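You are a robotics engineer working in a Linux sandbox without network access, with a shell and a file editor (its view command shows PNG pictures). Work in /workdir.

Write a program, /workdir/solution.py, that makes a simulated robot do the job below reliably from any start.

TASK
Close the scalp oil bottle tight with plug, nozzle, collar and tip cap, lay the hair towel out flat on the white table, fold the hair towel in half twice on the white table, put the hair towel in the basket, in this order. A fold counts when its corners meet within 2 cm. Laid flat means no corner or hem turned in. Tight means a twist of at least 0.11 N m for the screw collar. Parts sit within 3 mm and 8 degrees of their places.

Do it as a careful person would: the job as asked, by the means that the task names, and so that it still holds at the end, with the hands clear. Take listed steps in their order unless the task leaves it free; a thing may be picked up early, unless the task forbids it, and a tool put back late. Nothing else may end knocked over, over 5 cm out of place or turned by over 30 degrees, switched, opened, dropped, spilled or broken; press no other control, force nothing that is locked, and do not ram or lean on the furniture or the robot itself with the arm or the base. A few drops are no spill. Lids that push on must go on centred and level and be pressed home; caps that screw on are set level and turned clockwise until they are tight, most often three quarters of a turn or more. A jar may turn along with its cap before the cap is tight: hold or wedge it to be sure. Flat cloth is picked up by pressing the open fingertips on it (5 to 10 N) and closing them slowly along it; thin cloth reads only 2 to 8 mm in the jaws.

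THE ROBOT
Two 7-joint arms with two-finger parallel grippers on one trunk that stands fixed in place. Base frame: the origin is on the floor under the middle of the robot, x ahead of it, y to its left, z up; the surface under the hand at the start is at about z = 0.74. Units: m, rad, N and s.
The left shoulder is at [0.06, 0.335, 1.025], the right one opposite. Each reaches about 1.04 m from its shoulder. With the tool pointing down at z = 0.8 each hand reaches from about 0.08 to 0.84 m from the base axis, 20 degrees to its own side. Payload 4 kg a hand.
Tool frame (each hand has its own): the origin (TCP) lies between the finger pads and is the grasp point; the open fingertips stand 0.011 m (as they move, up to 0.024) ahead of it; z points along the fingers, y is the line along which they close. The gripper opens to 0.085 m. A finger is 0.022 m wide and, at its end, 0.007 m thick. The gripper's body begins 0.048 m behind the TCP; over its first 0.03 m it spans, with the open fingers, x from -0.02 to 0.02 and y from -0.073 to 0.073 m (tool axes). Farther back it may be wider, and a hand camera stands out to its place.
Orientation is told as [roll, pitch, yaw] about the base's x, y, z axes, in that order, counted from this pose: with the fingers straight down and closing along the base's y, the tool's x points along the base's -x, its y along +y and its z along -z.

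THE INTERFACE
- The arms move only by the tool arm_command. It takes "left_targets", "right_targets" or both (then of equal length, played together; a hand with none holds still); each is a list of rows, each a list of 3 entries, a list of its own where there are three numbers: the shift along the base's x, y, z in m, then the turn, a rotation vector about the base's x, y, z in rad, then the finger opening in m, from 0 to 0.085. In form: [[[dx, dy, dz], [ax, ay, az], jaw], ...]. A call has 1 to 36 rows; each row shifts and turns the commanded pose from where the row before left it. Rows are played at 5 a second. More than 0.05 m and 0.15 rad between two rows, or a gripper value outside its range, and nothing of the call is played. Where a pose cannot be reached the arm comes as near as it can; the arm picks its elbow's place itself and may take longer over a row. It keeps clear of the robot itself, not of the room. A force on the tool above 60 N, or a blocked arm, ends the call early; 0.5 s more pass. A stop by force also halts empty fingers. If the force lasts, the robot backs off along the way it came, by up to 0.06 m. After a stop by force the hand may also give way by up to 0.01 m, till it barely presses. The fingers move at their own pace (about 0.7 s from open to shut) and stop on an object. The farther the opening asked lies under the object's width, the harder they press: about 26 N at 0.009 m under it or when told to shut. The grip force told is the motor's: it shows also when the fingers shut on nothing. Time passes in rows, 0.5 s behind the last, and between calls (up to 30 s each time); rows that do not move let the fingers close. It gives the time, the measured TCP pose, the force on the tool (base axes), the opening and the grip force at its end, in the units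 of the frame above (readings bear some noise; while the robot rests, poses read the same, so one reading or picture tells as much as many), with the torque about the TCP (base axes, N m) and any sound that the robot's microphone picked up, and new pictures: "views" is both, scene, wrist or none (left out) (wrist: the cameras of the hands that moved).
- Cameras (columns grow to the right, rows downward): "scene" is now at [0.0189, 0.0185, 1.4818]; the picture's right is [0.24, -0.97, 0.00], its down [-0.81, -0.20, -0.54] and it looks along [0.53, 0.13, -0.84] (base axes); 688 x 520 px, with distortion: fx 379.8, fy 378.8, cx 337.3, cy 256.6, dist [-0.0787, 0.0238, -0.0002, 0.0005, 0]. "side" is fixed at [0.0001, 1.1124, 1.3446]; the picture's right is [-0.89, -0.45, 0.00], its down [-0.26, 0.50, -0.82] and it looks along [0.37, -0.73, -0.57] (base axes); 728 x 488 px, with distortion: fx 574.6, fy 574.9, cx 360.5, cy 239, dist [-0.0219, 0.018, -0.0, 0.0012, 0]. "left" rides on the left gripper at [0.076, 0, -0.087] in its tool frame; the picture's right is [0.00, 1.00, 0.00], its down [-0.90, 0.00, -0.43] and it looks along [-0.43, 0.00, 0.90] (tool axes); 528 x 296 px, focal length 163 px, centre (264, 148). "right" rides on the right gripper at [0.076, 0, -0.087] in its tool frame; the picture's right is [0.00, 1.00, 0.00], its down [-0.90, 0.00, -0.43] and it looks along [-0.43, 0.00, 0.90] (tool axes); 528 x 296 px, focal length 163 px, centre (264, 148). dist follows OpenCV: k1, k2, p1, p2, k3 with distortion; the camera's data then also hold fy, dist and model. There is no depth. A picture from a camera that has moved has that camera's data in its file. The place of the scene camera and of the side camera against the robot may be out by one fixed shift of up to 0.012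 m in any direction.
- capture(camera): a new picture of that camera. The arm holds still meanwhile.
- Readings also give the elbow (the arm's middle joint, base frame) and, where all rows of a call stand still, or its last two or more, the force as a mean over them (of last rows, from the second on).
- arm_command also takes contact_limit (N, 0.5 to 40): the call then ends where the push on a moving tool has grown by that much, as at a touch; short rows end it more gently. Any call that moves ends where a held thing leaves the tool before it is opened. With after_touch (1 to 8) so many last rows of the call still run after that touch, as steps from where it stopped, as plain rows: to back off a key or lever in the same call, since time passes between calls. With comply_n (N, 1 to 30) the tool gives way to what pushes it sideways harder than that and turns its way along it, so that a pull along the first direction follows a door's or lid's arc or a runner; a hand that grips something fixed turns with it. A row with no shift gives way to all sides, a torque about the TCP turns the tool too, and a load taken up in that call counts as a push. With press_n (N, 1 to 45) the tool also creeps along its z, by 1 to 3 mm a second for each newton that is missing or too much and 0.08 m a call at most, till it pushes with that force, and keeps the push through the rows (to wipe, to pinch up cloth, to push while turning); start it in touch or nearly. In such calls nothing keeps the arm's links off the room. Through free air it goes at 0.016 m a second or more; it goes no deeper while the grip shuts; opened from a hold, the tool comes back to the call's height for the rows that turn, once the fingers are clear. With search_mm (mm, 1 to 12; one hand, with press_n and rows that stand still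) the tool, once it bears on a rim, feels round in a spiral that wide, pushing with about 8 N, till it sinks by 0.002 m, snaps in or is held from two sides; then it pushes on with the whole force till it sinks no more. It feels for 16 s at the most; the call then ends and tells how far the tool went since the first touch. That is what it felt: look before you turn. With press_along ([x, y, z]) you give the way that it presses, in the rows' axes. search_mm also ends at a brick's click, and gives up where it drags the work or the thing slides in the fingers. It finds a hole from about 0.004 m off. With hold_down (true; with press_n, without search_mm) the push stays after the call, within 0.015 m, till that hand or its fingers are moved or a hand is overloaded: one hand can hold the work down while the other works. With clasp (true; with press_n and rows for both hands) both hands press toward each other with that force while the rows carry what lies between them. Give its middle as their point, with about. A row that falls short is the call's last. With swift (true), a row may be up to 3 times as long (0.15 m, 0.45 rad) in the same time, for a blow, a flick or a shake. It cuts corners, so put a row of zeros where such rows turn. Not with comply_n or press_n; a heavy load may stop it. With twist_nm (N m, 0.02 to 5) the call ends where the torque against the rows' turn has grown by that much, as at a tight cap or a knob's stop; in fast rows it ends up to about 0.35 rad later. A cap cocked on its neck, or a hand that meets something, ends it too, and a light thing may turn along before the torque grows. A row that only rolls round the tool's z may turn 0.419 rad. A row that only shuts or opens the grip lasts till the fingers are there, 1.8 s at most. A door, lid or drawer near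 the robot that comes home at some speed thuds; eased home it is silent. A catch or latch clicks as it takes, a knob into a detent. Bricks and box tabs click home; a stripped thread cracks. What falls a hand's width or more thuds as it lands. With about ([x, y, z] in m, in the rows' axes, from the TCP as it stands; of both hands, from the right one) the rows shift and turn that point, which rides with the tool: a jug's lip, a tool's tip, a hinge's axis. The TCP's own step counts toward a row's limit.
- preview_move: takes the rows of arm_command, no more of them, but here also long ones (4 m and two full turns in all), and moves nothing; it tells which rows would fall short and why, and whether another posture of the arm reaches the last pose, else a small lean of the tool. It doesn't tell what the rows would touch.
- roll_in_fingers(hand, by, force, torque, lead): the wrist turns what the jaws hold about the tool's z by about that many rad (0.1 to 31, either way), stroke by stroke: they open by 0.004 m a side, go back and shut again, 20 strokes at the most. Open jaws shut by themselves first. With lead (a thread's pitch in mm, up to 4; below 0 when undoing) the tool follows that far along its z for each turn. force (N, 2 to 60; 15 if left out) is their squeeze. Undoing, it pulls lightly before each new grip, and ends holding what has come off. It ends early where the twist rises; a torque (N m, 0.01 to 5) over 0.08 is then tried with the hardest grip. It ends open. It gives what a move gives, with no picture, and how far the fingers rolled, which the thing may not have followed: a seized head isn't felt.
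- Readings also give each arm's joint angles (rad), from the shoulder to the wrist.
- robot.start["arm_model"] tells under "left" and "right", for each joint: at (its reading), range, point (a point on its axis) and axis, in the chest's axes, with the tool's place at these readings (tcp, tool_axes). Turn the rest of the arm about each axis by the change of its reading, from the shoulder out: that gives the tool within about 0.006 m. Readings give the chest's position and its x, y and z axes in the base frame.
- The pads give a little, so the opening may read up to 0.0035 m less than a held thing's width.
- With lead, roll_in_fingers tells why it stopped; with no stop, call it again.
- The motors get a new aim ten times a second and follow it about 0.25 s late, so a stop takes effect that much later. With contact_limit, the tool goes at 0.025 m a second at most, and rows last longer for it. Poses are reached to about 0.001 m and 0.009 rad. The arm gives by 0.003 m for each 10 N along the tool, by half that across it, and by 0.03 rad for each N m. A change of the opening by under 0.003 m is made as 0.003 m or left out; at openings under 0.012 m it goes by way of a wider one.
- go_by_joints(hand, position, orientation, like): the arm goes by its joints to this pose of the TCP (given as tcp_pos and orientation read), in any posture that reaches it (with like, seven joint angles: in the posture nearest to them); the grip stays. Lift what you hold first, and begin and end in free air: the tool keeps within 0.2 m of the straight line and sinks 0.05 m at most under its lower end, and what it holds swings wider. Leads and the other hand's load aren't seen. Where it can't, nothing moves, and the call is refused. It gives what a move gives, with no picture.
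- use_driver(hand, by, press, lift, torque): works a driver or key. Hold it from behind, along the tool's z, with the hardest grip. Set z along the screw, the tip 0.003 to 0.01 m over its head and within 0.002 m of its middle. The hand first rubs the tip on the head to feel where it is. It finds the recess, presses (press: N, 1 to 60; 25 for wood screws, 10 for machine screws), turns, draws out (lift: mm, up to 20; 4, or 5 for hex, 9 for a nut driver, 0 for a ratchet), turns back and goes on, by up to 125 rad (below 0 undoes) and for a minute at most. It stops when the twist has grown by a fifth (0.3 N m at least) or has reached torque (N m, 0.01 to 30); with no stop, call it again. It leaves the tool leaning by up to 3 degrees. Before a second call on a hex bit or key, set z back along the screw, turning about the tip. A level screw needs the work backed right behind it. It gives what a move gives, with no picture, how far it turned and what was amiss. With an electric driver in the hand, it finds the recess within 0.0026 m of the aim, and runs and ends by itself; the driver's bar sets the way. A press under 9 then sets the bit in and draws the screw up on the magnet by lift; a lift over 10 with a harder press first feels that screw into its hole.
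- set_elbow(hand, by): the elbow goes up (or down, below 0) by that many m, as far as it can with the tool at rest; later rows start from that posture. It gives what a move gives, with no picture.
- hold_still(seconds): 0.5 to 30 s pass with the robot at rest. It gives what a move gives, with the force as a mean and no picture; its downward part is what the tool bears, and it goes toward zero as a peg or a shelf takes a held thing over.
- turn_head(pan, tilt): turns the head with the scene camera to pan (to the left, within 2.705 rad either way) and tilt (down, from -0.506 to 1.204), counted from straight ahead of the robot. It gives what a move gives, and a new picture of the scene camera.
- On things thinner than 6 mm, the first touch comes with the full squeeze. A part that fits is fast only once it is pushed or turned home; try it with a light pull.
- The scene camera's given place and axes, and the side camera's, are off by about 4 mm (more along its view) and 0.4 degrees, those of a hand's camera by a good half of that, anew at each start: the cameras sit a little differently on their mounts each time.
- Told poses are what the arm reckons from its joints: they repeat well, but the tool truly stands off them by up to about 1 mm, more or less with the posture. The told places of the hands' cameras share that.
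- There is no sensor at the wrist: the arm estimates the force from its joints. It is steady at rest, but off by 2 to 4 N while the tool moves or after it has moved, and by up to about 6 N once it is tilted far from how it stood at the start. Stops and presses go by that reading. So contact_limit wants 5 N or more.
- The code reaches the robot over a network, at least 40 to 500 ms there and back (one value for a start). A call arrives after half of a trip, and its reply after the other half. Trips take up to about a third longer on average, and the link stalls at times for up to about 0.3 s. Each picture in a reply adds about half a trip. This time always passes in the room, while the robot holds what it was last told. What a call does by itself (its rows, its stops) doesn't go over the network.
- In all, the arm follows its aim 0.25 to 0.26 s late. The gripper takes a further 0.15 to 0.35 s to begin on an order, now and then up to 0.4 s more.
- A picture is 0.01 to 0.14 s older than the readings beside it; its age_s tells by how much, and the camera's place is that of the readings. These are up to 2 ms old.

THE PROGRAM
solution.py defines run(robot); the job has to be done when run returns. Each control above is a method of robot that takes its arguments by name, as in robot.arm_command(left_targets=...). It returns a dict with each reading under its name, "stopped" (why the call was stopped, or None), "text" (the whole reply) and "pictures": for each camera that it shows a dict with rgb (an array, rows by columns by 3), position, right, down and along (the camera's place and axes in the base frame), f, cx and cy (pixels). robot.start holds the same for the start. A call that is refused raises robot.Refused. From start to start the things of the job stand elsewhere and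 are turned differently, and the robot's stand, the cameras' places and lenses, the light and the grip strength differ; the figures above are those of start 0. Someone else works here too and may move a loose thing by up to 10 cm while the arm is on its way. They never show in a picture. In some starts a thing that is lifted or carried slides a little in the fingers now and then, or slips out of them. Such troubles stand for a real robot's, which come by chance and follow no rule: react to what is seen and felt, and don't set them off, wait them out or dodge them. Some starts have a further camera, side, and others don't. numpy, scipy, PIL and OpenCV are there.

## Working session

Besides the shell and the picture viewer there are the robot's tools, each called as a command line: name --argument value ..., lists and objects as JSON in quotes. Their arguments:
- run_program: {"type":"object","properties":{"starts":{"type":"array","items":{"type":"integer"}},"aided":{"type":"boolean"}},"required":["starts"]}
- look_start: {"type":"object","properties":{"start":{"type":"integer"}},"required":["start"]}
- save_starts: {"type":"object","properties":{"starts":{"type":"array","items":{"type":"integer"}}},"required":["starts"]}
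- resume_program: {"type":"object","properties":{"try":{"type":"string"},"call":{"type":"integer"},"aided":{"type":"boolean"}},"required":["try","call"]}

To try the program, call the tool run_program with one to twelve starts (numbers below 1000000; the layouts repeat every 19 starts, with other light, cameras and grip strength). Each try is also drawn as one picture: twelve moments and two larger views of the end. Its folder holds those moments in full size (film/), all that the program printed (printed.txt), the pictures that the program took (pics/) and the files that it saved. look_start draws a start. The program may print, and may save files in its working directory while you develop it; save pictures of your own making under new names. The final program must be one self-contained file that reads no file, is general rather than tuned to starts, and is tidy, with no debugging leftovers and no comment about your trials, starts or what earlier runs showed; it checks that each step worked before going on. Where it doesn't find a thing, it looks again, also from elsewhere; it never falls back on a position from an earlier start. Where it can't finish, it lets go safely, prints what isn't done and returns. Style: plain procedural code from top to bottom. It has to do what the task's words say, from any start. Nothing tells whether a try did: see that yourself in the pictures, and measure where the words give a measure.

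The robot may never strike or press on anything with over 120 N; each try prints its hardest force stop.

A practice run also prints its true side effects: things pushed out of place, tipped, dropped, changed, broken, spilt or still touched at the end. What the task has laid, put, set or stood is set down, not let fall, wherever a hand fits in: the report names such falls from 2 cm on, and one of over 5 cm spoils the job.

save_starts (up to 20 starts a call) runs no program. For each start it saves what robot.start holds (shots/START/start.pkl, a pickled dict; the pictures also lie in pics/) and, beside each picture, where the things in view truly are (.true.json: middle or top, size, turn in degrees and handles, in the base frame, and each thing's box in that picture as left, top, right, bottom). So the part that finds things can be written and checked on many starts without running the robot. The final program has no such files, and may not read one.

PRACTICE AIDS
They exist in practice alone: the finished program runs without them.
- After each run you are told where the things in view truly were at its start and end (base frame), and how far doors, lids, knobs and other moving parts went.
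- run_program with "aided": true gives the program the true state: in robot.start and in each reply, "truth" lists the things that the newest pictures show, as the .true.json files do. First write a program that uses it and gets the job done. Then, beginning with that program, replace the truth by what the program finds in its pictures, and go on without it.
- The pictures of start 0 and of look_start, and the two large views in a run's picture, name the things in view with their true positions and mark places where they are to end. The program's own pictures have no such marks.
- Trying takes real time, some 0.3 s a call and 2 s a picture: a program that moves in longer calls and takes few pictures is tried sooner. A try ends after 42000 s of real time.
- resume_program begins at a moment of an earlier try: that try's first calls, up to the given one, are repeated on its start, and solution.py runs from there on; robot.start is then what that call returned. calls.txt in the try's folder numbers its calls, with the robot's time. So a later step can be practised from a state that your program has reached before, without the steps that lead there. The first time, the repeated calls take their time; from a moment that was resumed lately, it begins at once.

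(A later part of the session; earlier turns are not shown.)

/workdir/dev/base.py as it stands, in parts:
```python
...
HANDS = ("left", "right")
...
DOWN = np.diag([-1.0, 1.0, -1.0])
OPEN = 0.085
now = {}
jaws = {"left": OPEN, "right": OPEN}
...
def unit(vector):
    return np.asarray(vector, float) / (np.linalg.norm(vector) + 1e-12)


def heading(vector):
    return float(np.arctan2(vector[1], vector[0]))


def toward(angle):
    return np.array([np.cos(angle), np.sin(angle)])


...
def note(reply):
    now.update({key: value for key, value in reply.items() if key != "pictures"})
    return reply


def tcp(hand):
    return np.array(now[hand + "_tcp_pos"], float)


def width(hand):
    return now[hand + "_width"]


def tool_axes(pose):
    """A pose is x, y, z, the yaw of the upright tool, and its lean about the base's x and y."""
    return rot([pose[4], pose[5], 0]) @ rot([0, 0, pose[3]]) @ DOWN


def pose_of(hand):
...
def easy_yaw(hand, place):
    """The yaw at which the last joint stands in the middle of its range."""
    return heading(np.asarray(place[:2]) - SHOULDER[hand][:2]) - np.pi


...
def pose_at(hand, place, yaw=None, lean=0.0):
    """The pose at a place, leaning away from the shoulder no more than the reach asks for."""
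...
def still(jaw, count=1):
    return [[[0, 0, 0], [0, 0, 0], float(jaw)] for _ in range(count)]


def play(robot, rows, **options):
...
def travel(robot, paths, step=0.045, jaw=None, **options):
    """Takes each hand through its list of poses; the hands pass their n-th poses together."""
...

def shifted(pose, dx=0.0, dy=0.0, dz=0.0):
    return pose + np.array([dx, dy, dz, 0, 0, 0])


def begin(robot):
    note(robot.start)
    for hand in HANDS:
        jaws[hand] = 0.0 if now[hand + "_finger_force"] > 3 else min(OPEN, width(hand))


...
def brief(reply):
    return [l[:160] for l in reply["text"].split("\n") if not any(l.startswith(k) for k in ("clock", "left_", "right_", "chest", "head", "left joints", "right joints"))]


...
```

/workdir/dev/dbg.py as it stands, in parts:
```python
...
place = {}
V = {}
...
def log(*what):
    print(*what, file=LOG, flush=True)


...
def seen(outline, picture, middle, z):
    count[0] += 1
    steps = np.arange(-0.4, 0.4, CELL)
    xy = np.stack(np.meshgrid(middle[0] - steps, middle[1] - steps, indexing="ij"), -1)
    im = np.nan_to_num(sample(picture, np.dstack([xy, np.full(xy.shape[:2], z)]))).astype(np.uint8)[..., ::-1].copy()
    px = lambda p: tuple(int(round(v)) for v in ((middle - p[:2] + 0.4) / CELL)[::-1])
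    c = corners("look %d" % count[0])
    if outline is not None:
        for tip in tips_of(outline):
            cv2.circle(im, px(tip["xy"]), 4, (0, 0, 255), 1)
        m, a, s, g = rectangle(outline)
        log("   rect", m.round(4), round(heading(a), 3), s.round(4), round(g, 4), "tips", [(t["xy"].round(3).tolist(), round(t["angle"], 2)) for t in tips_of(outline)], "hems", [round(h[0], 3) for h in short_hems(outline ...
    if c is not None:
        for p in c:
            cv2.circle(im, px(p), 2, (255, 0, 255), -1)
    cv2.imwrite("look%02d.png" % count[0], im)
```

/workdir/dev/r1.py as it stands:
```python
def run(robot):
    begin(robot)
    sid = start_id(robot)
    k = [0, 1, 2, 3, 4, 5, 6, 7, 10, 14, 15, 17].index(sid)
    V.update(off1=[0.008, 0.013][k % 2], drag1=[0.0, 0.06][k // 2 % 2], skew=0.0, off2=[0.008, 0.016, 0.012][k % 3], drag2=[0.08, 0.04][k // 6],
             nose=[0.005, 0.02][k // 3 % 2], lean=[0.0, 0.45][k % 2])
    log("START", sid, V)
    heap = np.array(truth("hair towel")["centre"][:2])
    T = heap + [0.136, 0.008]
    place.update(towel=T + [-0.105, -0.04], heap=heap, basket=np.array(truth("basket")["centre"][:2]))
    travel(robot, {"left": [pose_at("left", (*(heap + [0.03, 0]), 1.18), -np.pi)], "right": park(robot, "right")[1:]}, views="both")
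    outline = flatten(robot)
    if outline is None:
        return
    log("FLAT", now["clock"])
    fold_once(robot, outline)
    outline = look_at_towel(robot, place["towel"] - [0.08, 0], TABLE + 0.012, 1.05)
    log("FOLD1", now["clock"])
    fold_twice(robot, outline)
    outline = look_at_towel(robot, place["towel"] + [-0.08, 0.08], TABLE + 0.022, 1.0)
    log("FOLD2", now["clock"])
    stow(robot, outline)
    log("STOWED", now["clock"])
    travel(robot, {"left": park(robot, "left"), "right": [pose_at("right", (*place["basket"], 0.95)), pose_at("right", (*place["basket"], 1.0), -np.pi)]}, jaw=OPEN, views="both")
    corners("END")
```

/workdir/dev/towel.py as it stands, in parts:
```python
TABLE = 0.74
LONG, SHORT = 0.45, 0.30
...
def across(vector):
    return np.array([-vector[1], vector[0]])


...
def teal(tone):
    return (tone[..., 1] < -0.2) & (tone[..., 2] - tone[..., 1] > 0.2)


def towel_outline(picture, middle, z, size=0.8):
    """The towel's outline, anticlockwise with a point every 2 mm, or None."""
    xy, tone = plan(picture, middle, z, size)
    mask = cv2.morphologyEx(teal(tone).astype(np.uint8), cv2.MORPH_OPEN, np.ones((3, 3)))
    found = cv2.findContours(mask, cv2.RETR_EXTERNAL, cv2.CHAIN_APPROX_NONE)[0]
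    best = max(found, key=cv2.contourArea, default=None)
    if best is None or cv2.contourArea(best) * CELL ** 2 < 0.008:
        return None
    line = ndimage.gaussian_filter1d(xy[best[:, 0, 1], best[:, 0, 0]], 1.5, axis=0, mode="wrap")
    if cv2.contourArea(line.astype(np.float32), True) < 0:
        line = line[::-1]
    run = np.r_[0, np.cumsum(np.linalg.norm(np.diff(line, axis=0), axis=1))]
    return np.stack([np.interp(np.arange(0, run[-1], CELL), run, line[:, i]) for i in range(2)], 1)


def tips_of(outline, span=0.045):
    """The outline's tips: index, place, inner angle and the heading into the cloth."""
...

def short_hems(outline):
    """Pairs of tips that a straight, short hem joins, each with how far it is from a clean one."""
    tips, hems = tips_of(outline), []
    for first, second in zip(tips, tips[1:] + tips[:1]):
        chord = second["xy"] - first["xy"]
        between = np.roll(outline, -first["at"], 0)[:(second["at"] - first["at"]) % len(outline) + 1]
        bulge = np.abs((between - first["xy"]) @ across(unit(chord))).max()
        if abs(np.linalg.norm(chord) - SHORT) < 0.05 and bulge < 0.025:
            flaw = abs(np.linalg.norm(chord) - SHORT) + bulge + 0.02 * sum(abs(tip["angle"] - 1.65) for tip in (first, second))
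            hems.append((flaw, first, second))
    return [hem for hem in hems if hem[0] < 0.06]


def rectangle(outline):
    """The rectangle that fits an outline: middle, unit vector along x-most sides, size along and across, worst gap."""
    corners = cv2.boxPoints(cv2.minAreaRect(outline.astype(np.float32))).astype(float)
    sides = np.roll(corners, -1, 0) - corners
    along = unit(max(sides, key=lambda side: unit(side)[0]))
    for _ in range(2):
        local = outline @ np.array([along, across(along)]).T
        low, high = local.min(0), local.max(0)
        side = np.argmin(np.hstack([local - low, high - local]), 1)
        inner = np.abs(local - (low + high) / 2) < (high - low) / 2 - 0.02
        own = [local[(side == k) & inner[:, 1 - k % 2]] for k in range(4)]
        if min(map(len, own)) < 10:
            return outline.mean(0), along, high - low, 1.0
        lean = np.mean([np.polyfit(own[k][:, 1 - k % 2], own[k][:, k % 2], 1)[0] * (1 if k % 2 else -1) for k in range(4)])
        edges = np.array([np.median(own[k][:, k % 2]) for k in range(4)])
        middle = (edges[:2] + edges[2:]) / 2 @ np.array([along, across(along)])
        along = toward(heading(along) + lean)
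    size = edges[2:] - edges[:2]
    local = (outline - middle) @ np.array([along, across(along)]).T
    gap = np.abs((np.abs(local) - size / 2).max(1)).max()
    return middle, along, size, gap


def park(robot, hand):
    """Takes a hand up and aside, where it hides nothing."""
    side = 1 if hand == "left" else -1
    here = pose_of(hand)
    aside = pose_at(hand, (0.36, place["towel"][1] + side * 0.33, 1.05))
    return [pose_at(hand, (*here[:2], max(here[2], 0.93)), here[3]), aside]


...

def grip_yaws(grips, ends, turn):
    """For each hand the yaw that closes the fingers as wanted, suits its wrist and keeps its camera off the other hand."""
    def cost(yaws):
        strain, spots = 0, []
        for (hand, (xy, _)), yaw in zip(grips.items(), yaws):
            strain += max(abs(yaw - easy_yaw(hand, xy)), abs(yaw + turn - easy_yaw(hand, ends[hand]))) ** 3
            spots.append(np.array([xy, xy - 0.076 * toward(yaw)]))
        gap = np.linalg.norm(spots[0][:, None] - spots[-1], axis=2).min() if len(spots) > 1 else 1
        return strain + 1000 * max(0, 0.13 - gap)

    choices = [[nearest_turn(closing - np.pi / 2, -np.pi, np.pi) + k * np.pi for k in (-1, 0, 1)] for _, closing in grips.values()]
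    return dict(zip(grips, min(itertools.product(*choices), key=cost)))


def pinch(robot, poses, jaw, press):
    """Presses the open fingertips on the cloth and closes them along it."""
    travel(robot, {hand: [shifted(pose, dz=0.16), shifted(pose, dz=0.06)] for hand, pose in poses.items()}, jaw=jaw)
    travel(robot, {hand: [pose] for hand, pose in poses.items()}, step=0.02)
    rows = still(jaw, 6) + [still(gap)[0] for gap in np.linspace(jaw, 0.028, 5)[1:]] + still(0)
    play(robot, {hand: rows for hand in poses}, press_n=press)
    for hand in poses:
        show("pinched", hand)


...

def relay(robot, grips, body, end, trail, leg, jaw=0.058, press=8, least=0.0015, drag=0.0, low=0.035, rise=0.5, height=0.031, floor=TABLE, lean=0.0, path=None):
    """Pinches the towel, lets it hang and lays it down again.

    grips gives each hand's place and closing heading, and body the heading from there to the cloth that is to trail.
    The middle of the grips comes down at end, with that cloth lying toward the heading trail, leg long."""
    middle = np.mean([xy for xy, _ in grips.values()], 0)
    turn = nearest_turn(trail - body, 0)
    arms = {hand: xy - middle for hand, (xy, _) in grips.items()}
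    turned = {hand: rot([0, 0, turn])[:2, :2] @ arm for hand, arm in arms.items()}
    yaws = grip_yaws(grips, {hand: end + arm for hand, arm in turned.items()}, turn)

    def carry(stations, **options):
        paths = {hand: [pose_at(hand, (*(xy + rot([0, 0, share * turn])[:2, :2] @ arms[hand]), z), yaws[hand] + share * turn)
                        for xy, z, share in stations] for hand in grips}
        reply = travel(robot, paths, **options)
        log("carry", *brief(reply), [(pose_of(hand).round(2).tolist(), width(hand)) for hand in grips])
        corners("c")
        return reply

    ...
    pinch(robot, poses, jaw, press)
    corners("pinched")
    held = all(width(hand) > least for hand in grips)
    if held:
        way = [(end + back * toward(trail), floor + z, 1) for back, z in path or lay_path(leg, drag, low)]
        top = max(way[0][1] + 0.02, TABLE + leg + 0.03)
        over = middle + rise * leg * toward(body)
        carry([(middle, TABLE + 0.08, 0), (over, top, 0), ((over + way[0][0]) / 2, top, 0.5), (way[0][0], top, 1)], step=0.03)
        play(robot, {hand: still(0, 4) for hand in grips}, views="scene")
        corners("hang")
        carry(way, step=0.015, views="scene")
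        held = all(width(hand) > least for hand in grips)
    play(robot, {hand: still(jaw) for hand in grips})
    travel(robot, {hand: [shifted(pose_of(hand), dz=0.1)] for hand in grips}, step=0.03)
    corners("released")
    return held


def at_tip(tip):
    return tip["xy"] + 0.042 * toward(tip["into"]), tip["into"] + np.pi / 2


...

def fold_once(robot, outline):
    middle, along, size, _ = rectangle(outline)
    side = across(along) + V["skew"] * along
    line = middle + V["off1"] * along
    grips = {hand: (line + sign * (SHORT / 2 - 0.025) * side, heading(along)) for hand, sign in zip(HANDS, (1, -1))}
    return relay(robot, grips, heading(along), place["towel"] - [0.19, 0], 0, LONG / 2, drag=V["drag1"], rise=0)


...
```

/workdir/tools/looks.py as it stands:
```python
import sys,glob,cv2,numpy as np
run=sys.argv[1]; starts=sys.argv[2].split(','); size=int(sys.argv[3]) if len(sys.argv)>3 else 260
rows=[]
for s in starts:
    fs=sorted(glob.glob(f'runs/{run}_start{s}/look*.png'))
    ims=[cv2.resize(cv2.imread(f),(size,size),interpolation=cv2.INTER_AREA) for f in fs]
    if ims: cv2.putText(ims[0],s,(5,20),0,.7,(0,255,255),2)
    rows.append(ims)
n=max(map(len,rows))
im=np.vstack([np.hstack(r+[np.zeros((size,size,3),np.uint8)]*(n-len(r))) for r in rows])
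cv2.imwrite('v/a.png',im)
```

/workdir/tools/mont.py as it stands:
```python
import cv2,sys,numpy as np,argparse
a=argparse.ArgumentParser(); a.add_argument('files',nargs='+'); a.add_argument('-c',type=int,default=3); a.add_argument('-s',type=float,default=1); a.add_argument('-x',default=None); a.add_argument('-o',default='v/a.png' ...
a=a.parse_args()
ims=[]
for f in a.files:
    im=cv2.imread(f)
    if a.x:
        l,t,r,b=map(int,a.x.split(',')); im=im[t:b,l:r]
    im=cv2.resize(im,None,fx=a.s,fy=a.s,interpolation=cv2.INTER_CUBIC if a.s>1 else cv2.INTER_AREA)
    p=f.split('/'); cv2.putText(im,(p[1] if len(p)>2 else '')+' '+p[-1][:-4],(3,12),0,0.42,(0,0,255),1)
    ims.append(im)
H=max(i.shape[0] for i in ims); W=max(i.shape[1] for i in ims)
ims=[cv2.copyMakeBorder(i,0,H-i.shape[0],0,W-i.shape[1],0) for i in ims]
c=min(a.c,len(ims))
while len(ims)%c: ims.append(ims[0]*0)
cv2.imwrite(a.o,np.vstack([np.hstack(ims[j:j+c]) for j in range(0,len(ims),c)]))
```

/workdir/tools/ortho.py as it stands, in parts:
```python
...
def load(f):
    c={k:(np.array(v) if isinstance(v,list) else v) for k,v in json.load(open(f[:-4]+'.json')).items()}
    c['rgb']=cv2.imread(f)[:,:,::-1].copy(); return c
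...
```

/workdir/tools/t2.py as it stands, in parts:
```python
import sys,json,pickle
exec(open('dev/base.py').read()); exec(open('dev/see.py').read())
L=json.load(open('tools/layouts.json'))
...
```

View /workdir/v/a.png

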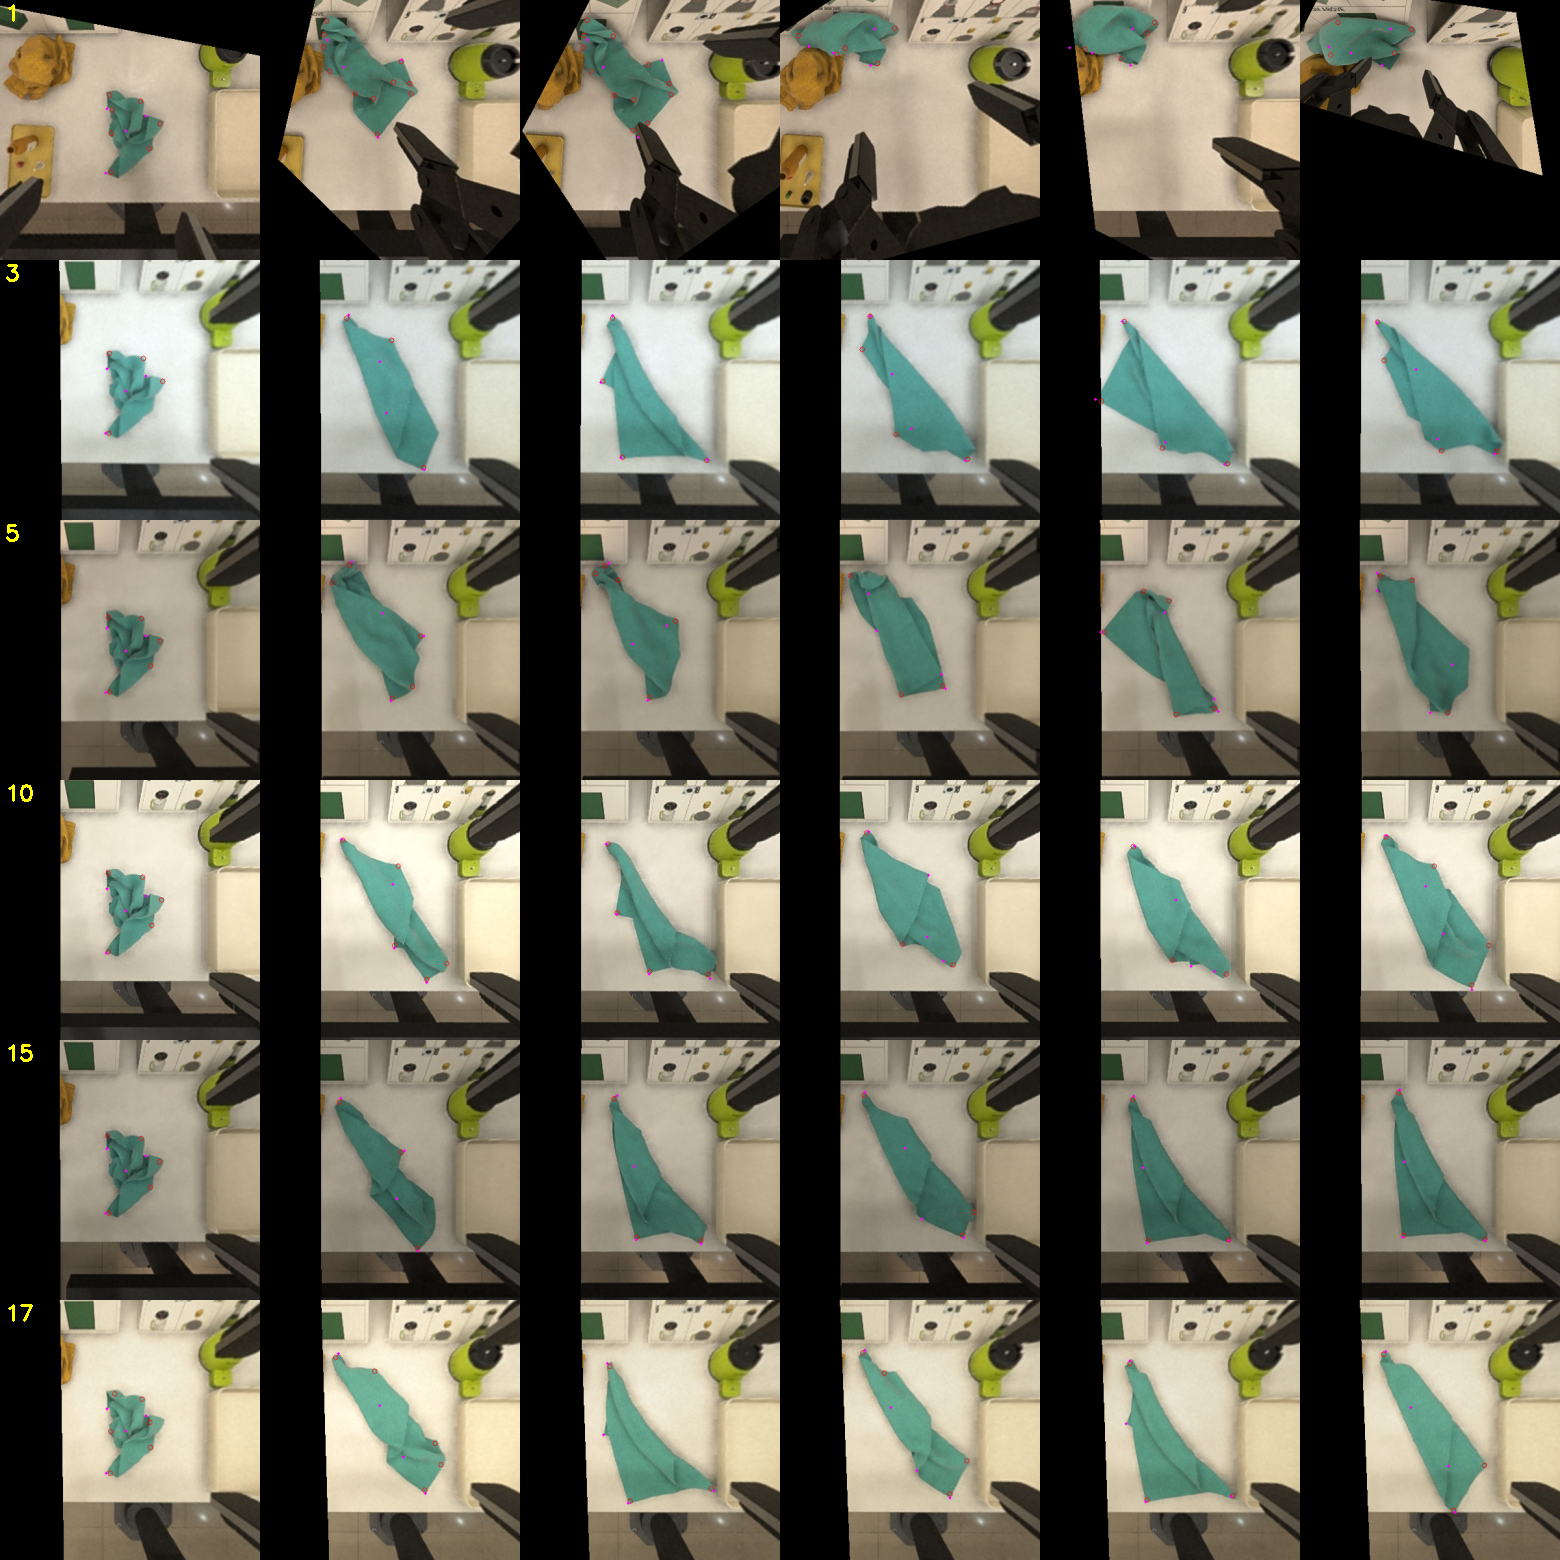

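```bash
cd /workdir && head -c 1500 runs/026_start1/calls.txt; echo; head -20 runs/026_start1/log.txt | cut -c1-330; ls runs/026_start6/pics | grep png | tr '\n' ' '; python - <<'E'
import pickle,numpy as np
for s in range(19):
    st=pickle.load(open(f'shots/{s}/start.pkl','rb'))
    print(s,np.round(st['left_joint angles'],2).tolist(),np.round(st['right_joint angles'],2).tolist())
m=st['arm_model']
for h in ('left','right'):
    print(h,{k:(v if k!='joints' else None) for k,v in m[h].items()} if isinstance(m[h],dict) else m[h])
    for j in m[h]['joints']: print(j)
E
```

```text
1 5.5 s arm_command
2 7.8 s arm_command
3 11.8 s arm_command
4 13.6 s arm_command
5 18.2 s arm_command
6 22.1 s arm_command
7 23.9 s arm_command
8 25.3 s arm_command
9 32.6 s arm_command
10 34.0 s arm_command
11 36.2 s arm_command
12 37.5 s arm_command
13 40.0 s arm_command
14 42.0 s arm_command
15 43.5 s arm_command
16 47.3 s arm_command
17 49.0 s arm_command
18 50.2 s arm_command
19 51.9 s arm_command
20 54.2 s arm_command
21 59.8 s arm_command
22 75.2 s arm_command
23 81.8 s arm_command
24 82.9 s arm_command
25 84.7 s arm_command
26 86.4 s arm_command
27 93.4 s arm_command
28 94.9 s arm_command
29 97.1 s arm_command
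30 98.3 s arm_command
31 101.8 s arm_command
32 105.6 s arm_command
33 109.1 s arm_command
34 127.3 s arm_command
35 130.1 s arm_command
36 132.0 s arm_command
37 135.1 s arm_command
38 137.6 s arm_command
39 142.0 s arm_command
40 143.5 s arm_command
41 145.2 s arm_command
42 147.0 s arm_command
43 148.9 s arm_command
44 153.2 s arm_command
45 154.7 s arm_command
46 160.6 s arm_command
47 162.5 s arm_command
48 164.1 s arm_command
49 165.7 s arm_command
50 167.8 s arm_command
51 169.3 s arm_command
52 171.3 s arm_command
53 173.1 s arm_command
54 175.8 s arm_command
55 177.7 s arm_command
56 180.8 s arm_command
57 182.2 s arm_command
58 186.4 s arm_command
59 188.6 s arm_command
60 190.3 s arm_command

START 1 {'off1': 0.013, 'drag1': 0.0, 'skew': 0.0, 'off2': 0.016, 'drag2': 0.08, 'nose': 0.005, 'lean': 0.45}
   look 1 7.8 [[596, 136, 743], [527, 78, 743], [398, 139, 743], [573, 16, 783]] 0.2
   rect [0.524  0.0643] 0.23 [0.1996 0.0926] 0.0497 tips [([0.474, 0.005], np.float64(1.87)), ([0.548, -0.028], np.float64(1.31)), ([0.618, 0.033], np.float64(1.61)), ([0.636, 0.127], np.float64(0.8)), ([0.59, 0.12], np.float64(1.88)), ([0.519, 0.123], np.float64(2.26)), ([0.398, 0.124], np.float64(0.99))] hems []
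ACTION tip
pinched t 18.2 r 110 l [0.616, 0.09, 0.779, -2.091, -0.002, 0.001] F [-1.7, 0.7, 7.9] w 0.0067 24.6
   pinched 18.2 [[605, 129, 743], [542, 72, 743], [426, 149, 743], [584, -5, 777]] 0.19
carry left hand out of reach, approached as far as the arm can: row 15 (row 15: joint 1 at its end (1 is at the shoulder); short by 0.029 m and 0.035 rad) [([0.58, 0.03, 1.17, -2.08, -0.2, -0.31], 0.0064)]
   c 22.1 [[625, 53, 1092], [605, 75, 930], [522, 53, 763], [624, -18, 877]] 0.11
   hang 23.9 [[625, 53, 1092], [603, 73, 929], [527, 52, 762], [627, -29, 878]] 0.11
carry [([0.84, 0.2, 0.86, -2.1, -0.11, -0.24], 0.0064)]
   c 34.0 [[850, 220, 791], [756, 177, 743], [538, 71, 744], [776, -4, 744]] 0.35
   released 37.5 [[838, 226, 770], [755, 177, 743], [538, 71, 744], [776, -4, 744]] 0.36
   look 2 40.0 [[838, 226, 770], [755, 177, 743], [538, 71, 744], [776, -4, 744]] 0.36
   rect [0.7368 0.1207] -0.568 [0.113  0.2796] 0.0766 tips [([0.671, -0.033], np.float64(1.38)), ([0.707, 0.022], np.float64(2.14)), ([0.704, -0.027], np.float64(0.78)), ([0.771, -0.002], np.float64(1.74)), ([0.896, 0.229], np.float64(0.95)), ([0.854, 0.236], np.float64(1.35)), ([0.815, 0.238], np.float64(1.85)), ([0.742, 0.217]
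ACTION tip
pinched t 47.3 r 385 l [0.723, 0.123, 0.975, -2.121, -0.054, -0.21] F [1.5, 3.0, 0.8] w 0.0 24.9
   pinched 47.3 [[838, 226, 770], [755, 177, 743], [538, 71, 744], [776, -4, 744]] 0.36
   released 50.2 [[838, 226, 770], [755, 177, 743], [538, 71, 744], [776, -4, 744]] 0.36
   look 3 51.9 [[838, 226, 770], [755, 177, 743], [538, 71, 744], [776, -4, 744]] 0.36
   rect [0.7332 0.1086] 0.392 [0.2936 0.1262] 0.063 tips [([0.581, 0.039], np.float64(2.3)), ([0.67, -0.031], np.float64(1.42)), ([0.703, -0.027], np.float64(0.86)), ([0.762, 0.038], np.float64(1.63)), ([0.85, 0.147], np.float64(0.51)), ([0.899, 0.226], np.float64(1.28)), ([0.851, 0.236], np.float64(2.02)), ([0.814, 0.237], np.f
000_left.png 000_right.png 000_scene.png 000_side.png 001_left.png 001_right.png 001_scene.png 002_left.png 002_right.png 010_scene.png 011_scene.png 012_scene.png 015_left.png 015_right.png 022_scene.png 023_scene.png 026_left.png 026_right.png 034_scene.png 035_scene.png 036_scene.png 039_left.png 039_right.png 046_scene.png 047_scene.png 050_left.png 050_right.png 057_scene.png 058_scene.png 059_scene.png 062_left.png 062_right.png 069_scene.png 070_scene.png 071_scene.png 0 [-0.01, 0.46, 0.65, 1.42, -0.28, 1.35, -2.48] [0.92, 0.45, 0.07, 1.36, -0.03, 1.33, 2.3]
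1 [2.08, -0.7, 1.26, 1.56, 0.68, 1.78, 2.4] [0.56, 0.26, -0.22, 1.44, 0.06, 1.44, 2.36]
2 [-0.08, 0.04, 0.27, 1.55, -0.01, 1.55, -2.78] [0.88, 0.35, 0.1, 1.28, -0.04, 1.51, 2.37]
3 [0.27, 0.48, 0.88, 1.44, -0.38, 1.39, -2.52] [0.85, 0.38, 0.02, 1.28, -0.01, 1.47, 2.32]
4 [-0.24, 0.42, 0.56, 1.18, -0.22, 1.6, -2.38] [0.9, 0.42, 0.07, 1.38, -0.03, 1.34, 2.32]
5 [-0.34, 0.41, 0.47, 1.35, -0.18, 1.42, -2.34] [0.92, 0.43, 0.08, 1.16, -0.03, 1.56, 2.3]
6 [-0.02, 0.11, 0.55, 1.52, -0.06, 1.53, -2.58] [0.83, 0.41, -0.0, 1.42, 0.0, 1.31, 2.31]
7 [0.29, 0.27, 0.93, 1.56, -0.22, 1.42, -2.48] [0.86, 0.42, -0.01, 1.2, 0.0, 1.52, 2.28]
8 [0.02, 0.13, 0.46, 1.51, -0.06, 1.51, -2.7] [0.85, 0.43, -0.0, 1.36, 0.0, 1.36, 2.29]
9 [-0.1, 0.54, 0.7, 1.25, -0.34, 1.46, -2.38] [0.76, 0.3, -0.01, 1.33, 0.0, 1.51, 2.38]
10 [-1.54, 0.09, -0.3, 1.63, 0.02, 1.43, -1.9] [0.88, 0.4, 0.06, 1.37, -0.03, 1.37, 2.33]
11 [0.12, 0.37, 0.67, 1.34, -0.23, 1.52, -2.61] [0.75, 0.32, -0.04, 1.38, 0.01, 1.44, 2.35]
12 [0.53, 0.34, 1.15, 1.61, -0.31, 1.4, -2.49] [0.89, 0.39, 0.07, 1.22, -0.03, 1.53, 2.32]
13 [0.08, 0.14, 0.61, 1.47, -0.08, 1.56, -2.61] [0.88, 0.47, 0.0, 1.4, -0.0, 1.27, 2.26]
14 [-0.34, 0.41, 0.47, 1.36, -0.18, 1.42, -2.34] [0.88, 0.4, 0.08, 1.38, -0.03, 1.37, 2.33]
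15 [-0.39, 0.01, 0.13, 1.71, -0.0, 1.42, -2.63] [0.83, 0.39, -0.01, 1.2, 0.0, 1.56, 2.3]
16 [0.07, 0.14, 0.61, 1.53, -0.08, 1.49, -2.6] [0.8, 0.62, 0.04, 0.92, -0.02, 1.6, 2.37]
17 [0.22, 0.41, 0.92, 1.53, -0.33, 1.37, -2.41] [0.81, 0.36, -0.01, 1.26, 0.0, 1.52, 2.33]
18 [0.42, 0.26, 0.96, 1.56, -0.22, 1.44, -2.58] [0.86, 0.37, 0.05, 1.34, -0.02, 1.43, 2.34]
left {'at': [0.41678, 0.26337, 0.96604, 1.55579, -0.21817, 1.43536, -2.58064], 'range': [[-3.05433, 3.05433], [-2.19911, 2.19911], [-3.05433, 3.05433], [0.03491, 2.53073], [-3.05433, 3.05433], [-2.04204, 2.04204], [-3.05433, 3.05433]], 'point': [[0.06, 0.33, -0.1284], [0.0622, 0.3349, 0.0], [0.1148, 0.3186, 0.2031], [0.1681, 0.291, 0.4049], [0.346, 0.3958, 0.3757], [0.4349, 0.4516, 0.3615], [0.4353, 0.4516, 0.1941]], 'axis': [[0.0, 0.0, -1.0], [0.4048, 0.9144, 0.0], [0.2381, -0.1054, 0.9655], [-0.4961, 0.8414, 0.2142], [0.8385, 0.5283, -0.1335], [-0.5331, 0.846, -0.0003], [0.0015, 0.0006, -1.0]], 'slides': [False, False, False, False, False, False, False], 'tcp': [0.4355, 0.4516, 0.052], 'tool_axes': [[-1.0, -0.0014, -0.0015], [-0.0014, 1.0, 0.0006], [0.0015, 0.0006, -1.0]]}Traceback (most recent call last):
  File "<stdin>", line 8, in <module>
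KeyError: 'joints'
```

```bash
cd /workdir && python tools/mont.py runs/026_start6/pics/{022,034,035,057,058,069}_scene.png -c 3 -s 0.8 && grep -A12 "ACTION hem" runs/026_start6/log.txt | grep -E "hang|released|carry|pinched" | cut -c1-200 | head -24
```

```text
pinched t 88.7 r 721 l [0.388, 0.197, 0.768, -0.731, -0.003, -0.003] F [-1.4, -0.2, 7.7] w 0.0043 38.5
pinched t 88.7 r 721 r [0.373, -0.01, 0.764, -2.18, 0.0, -0.003] F [2.8, 2.0, 6.3] w 0.0051 26.7
   pinched 88.7 [[350, -36, 751], [362, 223, 765], [772, 273, 743], [565, 273, 744]] 0.41
carry [([0.81, 0.24, 1.2, -0.7, -0.08, -0.65], 0.0039), ([0.8, 0.03, 1.2, -2.15, 0.37, -0.75], 0.0051)]
   hang 95.9 [[794, 9, 1169], [797, 261, 1170], [852, 219, 794], [774, 65, 899]] 0.11
carry [([0.37, 0.24, 0.78, -0.69, 0.0, -0.0], 0.0039), ([0.36, 0.03, 0.78, -2.16, 0.0, 0.0], 0.0051)]
   released 109.5 [[326, 4, 755], [330, 270, 744], [775, 259, 743], [670, 48, 743]] 0.8
pinched t 150.7 r 1566 l [0.378, 0.2, 0.768, -0.662, -0.013, -0.005] F [-0.7, -3.0, 7.3] w 0.0043 38.5
pinched t 150.7 r 1566 r [0.389, -0.006, 0.768, -2.033, 0.009, -0.004] F [-0.2, 3.3, 7.2] w 0.0047 38.9
   pinched 150.7 [[376, -46, 763], [352, 218, 768], [773, 264, 761], [533, 335, 747]] 0.5
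carry [([0.81, 0.24, 1.2, -0.76, -0.09, -0.64], 0.0039), ([0.8, 0.02, 1.2, -2.13, 0.36, -0.74], 0.0047)]
   hang 157.8 [[793, -6, 1168], [787, 254, 1184], [816, 268, 802], [802, 67, 805]] 0.11
carry [([0.37, 0.24, 0.78, -0.76, -0.0, -0.01], 0.0039), ([0.36, 0.03, 0.78, -2.12, 0.01, -0.02], 0.0047)]
   released 172.8 [[327, -8, 744], [328, 276, 746], [772, 288, 743], [736, 29, 743]] 0.96
pinched t 189.2 r 2022 l [0.358, 0.244, 0.767, -0.766, -0.005, -0.008] F [-1.5, -2.4, 8.1] w 0.0043 38.4
pinched t 189.2 r 2022 r [0.358, 0.033, 0.767, -2.335, 0.005, -0.002] F [0.5, 2.8, 9.7] w 0.0066 7.4
   pinched 189.2 [[323, 13, 765], [334, 262, 768], [762, 288, 743], [721, 30, 743]] 0.86
carry [([0.81, 0.24, 1.2, -0.78, -0.09, -0.63], 0.0039), ([0.8, 0.02, 1.2, -2.34, 0.36, -0.75], 0.0066)]
   hang 196.2 [[781, 8, 1169], [784, 256, 1183], [824, 279, 806], [802, 11, 811]] 0.09
carry [([0.37, 0.24, 0.78, -0.77, 0.0, -0.0], 0.0039), ([0.37, 0.03, 0.78, -2.33, 0.01, -0.01], 0.0066)]
   released 210.6 [[324, -8, 743], [322, 277, 743], [766, 294, 743], [773, -5, 743]] 0.97
```

View /workdir/v/a.png

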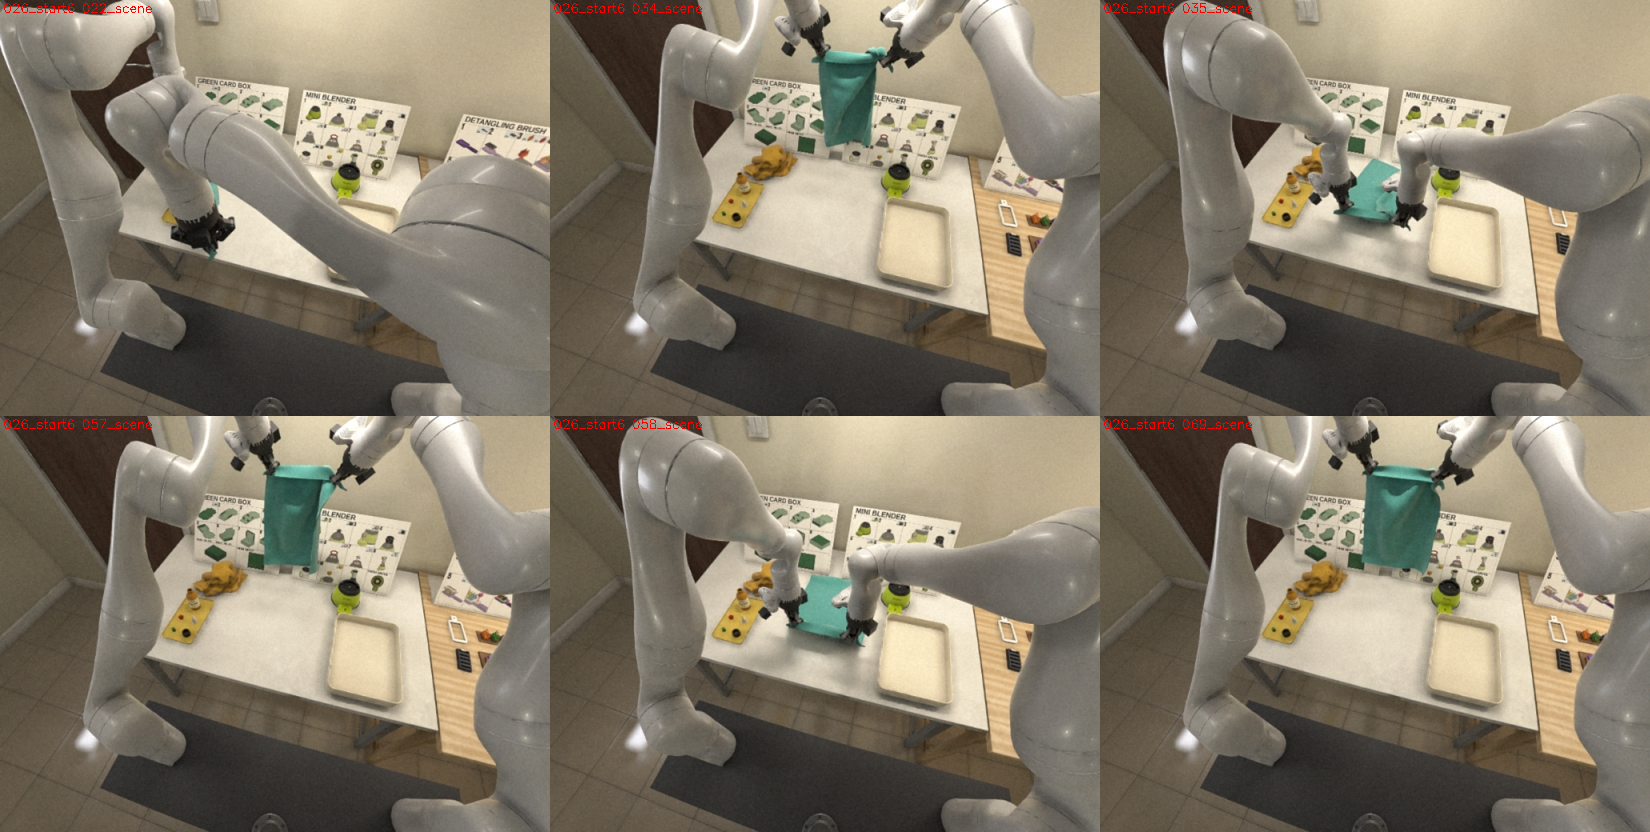

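```bash
cd /workdir
python - <<'E'
s=open('dev/base.py').read()
s=s.replace('''def shifted(''','''def straighten(robot, hand, pose):
    """Takes a free hand to a pose with the elbow over the line from shoulder to wrist, if the arm is twisted."""
    if abs(now[hand + "_joint angles"][2]) < 1.2 and now[hand + "_joint angles"][1] > -0.2:
        return
    way = -1 if hand == "left" else 1
    easy = easy_yaw(hand, pose)
    like = [way * (easy + np.pi), 0.4, 0.0, 1.4, 0.0, 1.35, way * (pose[3] - easy)]
    orientation = Rotation.from_matrix(tool_axes(pose) @ DOWN).as_euler("xyz")
    try:
        note(robot.go_by_joints(hand=hand, position=pose[:3].tolist(), orientation=orientation.tolist(), like=like))
        log("straightened", hand, now[hand + "_joint angles"], *brief(now))
    except robot.Refused as refusal:
        print("The", hand, "arm keeps its posture:", refusal)


def shifted(''')
open('dev/base.py','w').write(s)

s=open('dev/towel.py').read()
s=s.replace("""    mask = cv2.morphologyEx(teal(tone).astype(np.uint8), cv2.MORPH_OPEN, np.ones((3, 3)))
""","""    mask = cv2.morphologyEx(teal(tone).astype(np.uint8), cv2.MORPH_OPEN, np.ones((3, 3)))
    mask = cv2.morphologyEx(mask, cv2.MORPH_CLOSE, cv2.getStructuringElement(cv2.MORPH_ELLIPSE, (9, 9)))
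""")
a=s.index("def short_hems"); b=s.index("def rectangle")
s=s[:a]+'''def short_hems(outline):
    """Pairs of tips that a straight, short hem joins, each with how far it is from a clean one."""
    tips, hems = tips_of(outline), []
    for first, second in itertools.permutations(tips, 2):
        chord = second["xy"] - first["xy"]
        between = np.roll(outline, -first["at"], 0)[:(second["at"] - first["at"]) % len(outline) + 1]
        bulge = np.abs((between - first["xy"]) @ across(unit(chord))).max()
        blunt = [abs(tip["angle"] - 1.65) for tip in (first, second)]
        if 0.225 < np.linalg.norm(chord) < 0.325 and bulge < 0.035 and min(blunt) < 0.35:
            hems.append((abs(np.linalg.norm(chord) - 0.29) + bulge + 0.03 * sum(blunt), first, second))
    return hems


'''+s[b:]
a=s.index("def park"); b=s.index("def grip_yaws")
s=s[:a]+'''def aside(hand):
    return pose_at(hand, (0.46, place["towel"][1] + (0.36 if hand == "left" else -0.36), 1.02))


def raised(hand):
    here = pose_of(hand)
    return pose_at(hand, (*here[:2], max(here[2], 0.93)), here[3])


def look_at_towel(robot, middle, z=TABLE + 0.006, height=1.12):
    above = pose_at("left", (*(middle + [0, 0.02]), height), -np.pi / 2)
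    paths = {"left": [raised("left"), above]}
    if jaws["right"]:
        paths["right"] = [raised("right"), aside("right")]
    reply = travel(robot, paths, jaw=OPEN, views="wrist")
    outline = towel_outline(reply["pictures"]["left"], middle, z)
    seen(outline, reply["pictures"]["left"], middle, z)
    for hand, path in paths.items():
        straighten(robot, hand, path[-1])
    return outline


'''+s[b:]
s=s.replace("""for _, closing in grips.values()]
""","""if jaws[hand] else [pose_of(hand)[3]] for hand, (_, closing) in grips.items()]
""")
s=s.replace("""    rows = still(jaw, 6) + [still(gap)[0] for gap in np.linspace(jaw, 0.028, 5)[1:]] + still(0)
    play(robot, {hand: rows for hand in poses}, press_n=press)
""","""    gaps = [jaw] * 6 + list(np.linspace(jaw, 0.028, 5)[1:]) + [0]
    for _ in range(4):
        if not play(robot, {hand: [still(gap)[0] for gap in gaps] for hand in poses}, press_n=press)["stopped"]:
            break
        log("pinch stopped", now["stopped"])
        gaps = [gap for gap in gaps if gap < max(map(width, poses))]
""")
s=s.replace("lean=0.0, path=None):","lean=0.0, path=None, anchor=None, keep=None):")
s=s.replace("middle = np.mean([xy for xy, _ in grips.values()], 0)\n    turn","middle = np.mean([xy for xy, _ in grips.values()], 0) if anchor is None else anchor\n    turn")
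s=s.replace("    pinch(robot, poses, jaw, press)\n","    pinch(robot, {hand: pose for hand, pose in poses.items() if jaws[hand]}, jaw, press)\n")
s=s.replace("""    play(robot, {hand: still(jaw) for hand in grips})
    travel(robot, {hand: [shifted(pose_of(hand), dz=0.1)] for hand in grips}, step=0.03)
""","""    free = [hand for hand in grips if hand != keep or not held]
    play(robot, {hand: still(jaw) for hand in free})
    travel(robot, {hand: [shifted(pose_of(hand), dz=0.1)] for hand in free}, step=0.03)
""")
s=s.replace("""        play(robot, {hand: still(0, 4) for hand in grips}, views="scene")""","""        play(robot, {hand: still(0, 4) for hand in grips}, views="scene")""").replace("""carry(way, step=0.015, views="scene")""","""carry(way, step=0.015)""")
s=s.replace("[(pose_of(hand).round(2).tolist(), width(hand)) for hand in grips])","[(pose_of(hand).round(2).tolist(), width(hand), np.round(now[hand + '_joint angles'], 1).tolist()) for hand in grips])")
a=s.index("def at_tip"); b=s.index("def fold_once")
s=s[:a]+'''def at_tip(tip, depth=0.042):
    return tip["xy"] + depth * toward(tip["into"]), tip["into"] + np.pi / 2


def on_hem(tip, other, body):
    if tip["angle"] > 1.25 or V["narrow"] == 0:
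        return at_tip(tip)
    if V["narrow"] == 2:
        along = unit(other["xy"] - tip["xy"])
        return tip["xy"] + 0.07 * along + 0.016 * toward(body), heading(along)
    return at_tip(tip, 0.02)


def lies_flat(outline):
    middle, along, size, gap = rectangle(outline)
    corners = [middle + a * size[0] / 2 * along + b * size[1] / 2 * across(along) for a in (-1, 1) for b in (-1, 1)]
    missing = max(np.linalg.norm(outline - corner, axis=1).min() for corner in corners)
    log("flat?", size.round(3), round(gap, 4), round(missing, 4))
    return gap < 0.014 and missing < 0.014 and np.abs(size - [LONG, SHORT]).max() < 0.025


def flatten(robot):
    middle = place["towel"]
    slant = np.arctan2(SHORT, LONG)
    looked, last = place["heap"], None
    for _ in range(7):
        outline = look_at_towel(robot, looked)
        looked = middle
        if lies_flat(outline):
            return outline
        tips = tips_of(outline)
        hems = short_hems(outline) if cv2.contourArea(outline.astype(np.float32)) > 0.3 * LONG * SHORT else []
        ends = max(itertools.combinations(tips, 2), key=lambda pair: np.linalg.norm(pair[0]["xy"] - pair[1]["xy"]), default=None)
        if not jaws["right"]:
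            held = tcp("right")[:2]
            tip = min(tips, key=lambda tip: abs(np.linalg.norm(tip["xy"] - held) - 0.26) + 0.05 * abs(tip["angle"] - 1.65))
            xy, closing = at_tip(tip)
            body = heading(across(held - xy))
            last = "hem"
            log("ACTION kept", np.linalg.norm(held - xy))
            relay(robot, {"left": (xy, closing), "right": (held, 0)}, body, middle - [LONG / 2 - 0.03, 0], 0, LONG - 0.04, drag=0.02)
        elif hems and last != "tip":
            _, first, second = min(hems, key=lambda hem: hem[0] + 0.02 * hem[1]["xy"][0])
            body = heading(across(second["xy"] - first["xy"]))
            trail = 0 if np.cos(body) > 0 else np.pi
            pair = (first, second) if trail == 0 else (second, first)
            last = "hem"
            log("ACTION", last + ("far" if trail else ""), [round(tip["angle"], 2) for tip in pair])
            grips = {"left": on_hem(*pair, body), "right": on_hem(*pair[::-1], body)}
            relay(robot, grips, body, middle - (LONG / 2 - 0.03) * toward(trail), trail, LONG - 0.04, drag=0.02 if trail == 0 else 0.01,
                  anchor=(first["xy"] + second["xy"]) / 2 + 0.035 * toward(body))
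        elif ends and last != "diagonal" and np.linalg.norm(ends[0]["xy"] - ends[1]["xy"]) > 0.48:
            pair = sorted(ends, key=lambda tip: -tip["xy"] @ toward(1.0))
            body = heading(across(pair[0]["xy"] - pair[1]["xy"]))
            last = "diagonal"
            log("ACTION", last)
            relay(robot, dict(zip(HANDS, map(at_tip, pair))), body, middle + [0.005, 0], slant + np.pi / 2, 0.25, rise=0, keep="right" if V["narrow"] == 4 else None)
        else:
            if last == "tip":
                tip = min(tips, key=lambda tip: tip["xy"] @ toward(slant))
            else:
                tip = max(tips, key=lambda tip: np.linalg.norm(tip["xy"] - outline.mean(0)))
            last = "tip"
            log("ACTION", last)
            relay(robot, {"left": at_tip(tip)}, tip["into"], middle + 0.225 * toward(slant), slant + np.pi, 0.5, rise=0.2)
    return None


'''+s[b:]
open('dev/towel.py','w').write(s)

s=open('dev/r1.py').read()
s=s.replace('lean=[0.0, 0.45][k % 2])','lean=[0.0, 0.45][k % 2], narrow=[0, 1, 2, 4][(k + k // 4) % 4])')
s=s.replace('''    travel(robot, {"left": [pose_at("left", (*(heap + [0.03, 0]), 1.18), -np.pi)], "right": park(robot, "right")[1:]}, views="both")''','''    for hand in HANDS:
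        straighten(robot, hand, aside(hand))
    travel(robot, {"left": [pose_at("left", (*(heap + [0.03, 0]), 1.18), -np.pi)], "right": [aside("right")]}, views="both")''')
s=s.replace('park(robot, "left")','[raised("left"), aside("left")]')
open('dev/r1.py','w').write(s)
s=open('dev/dbg.py').read()
s=s.replace('round(t["angle"], 2))','round(float(t["angle"]), 2))').replace('round(h[0], 3)','round(float(h[0]), 3)')
open('dev/dbg.py','w').write(s)
E
cat dev/base.py dev/ids.py dev/see.py dev/dbg.py dev/towel.py dev/r1.py > solution.py
cat > tools/t4.py <<'E'
import sys,os,glob
os.chdir('/tmp')
exec(open('/workdir/solution.py').read())
sys.path.insert(0,'/workdir/tools'); from ortho import load
import json
L=json.load(open('/workdir/tools/layouts.json'))
for s in (0,2,3,4,5,6,7,10,14,15,17):
    fs=sorted(glob.glob(f'/workdir/runs/026_start{s}/pics/*_left.png'))[2:]
    out=[]
    for i in (0,1,2):
        p=load(fs[i]); m=np.array(p['position'][:2])-[0,.076]
        o=towel_outline(p,m,.746); tips=tips_of(o)
        tip=max(tips,key=lambda t:np.linalg.norm(t['xy']-o.mean(0)))
        if i==0: out.append(((tip['xy']-m).round(3).tolist(),round(float(tip['into']),2)))
        else: out.append((round(cv2.contourArea(o.astype(np.float32))/.135,2),[(round(float(h[0]),3),round(float(h[1]['angle']),1),round(float(h[2]['angle']),1)) for h in short_hems(o)]))
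    print(s,*out)
E
python tools/t4.py
```

```text
0 ([-0.133, 0.069], -1.04) (0.39, []) (0.39, [])
2 ([-0.13, 0.064], -0.98) (0.27, []) (0.49, [(0.054, 1.7, 0.8)])
3 ([-0.131, 0.065], -1.04) (0.43, []) (0.42, [(0.082, 1.8, 1.7), (0.067, 1.7, 0.8)])
4 ([-0.127, 0.062], -1.07) (0.36, []) (0.39, [(0.079, 1.7, 0.8)])
5 ([-0.127, 0.064], -1.04) (0.37, [(0.051, 1.8, 1.5)]) (0.31, [])
6 ([-0.134, 0.069], -1.03) (0.42, []) (0.42, [(0.082, 2.0, 1.7), (0.056, 1.7, 0.8)])
7 ([-0.133, 0.064], -0.97) (0.43, []) (0.43, [])
10 ([-0.129, 0.065], -1.03) (0.32, []) (0.31, [])
14 ([-0.126, 0.066], -0.97) (0.35, [(0.076, 2.2, 1.6)]) (0.48, [])
15 ([-0.131, 0.067], -0.97) (0.34, [(0.078, 1.9, 1.3)]) (0.36, [])
17 ([-0.128, 0.061], -0.97) (0.35, []) (0.38, [(0.078, 1.7, 0.8)])
```

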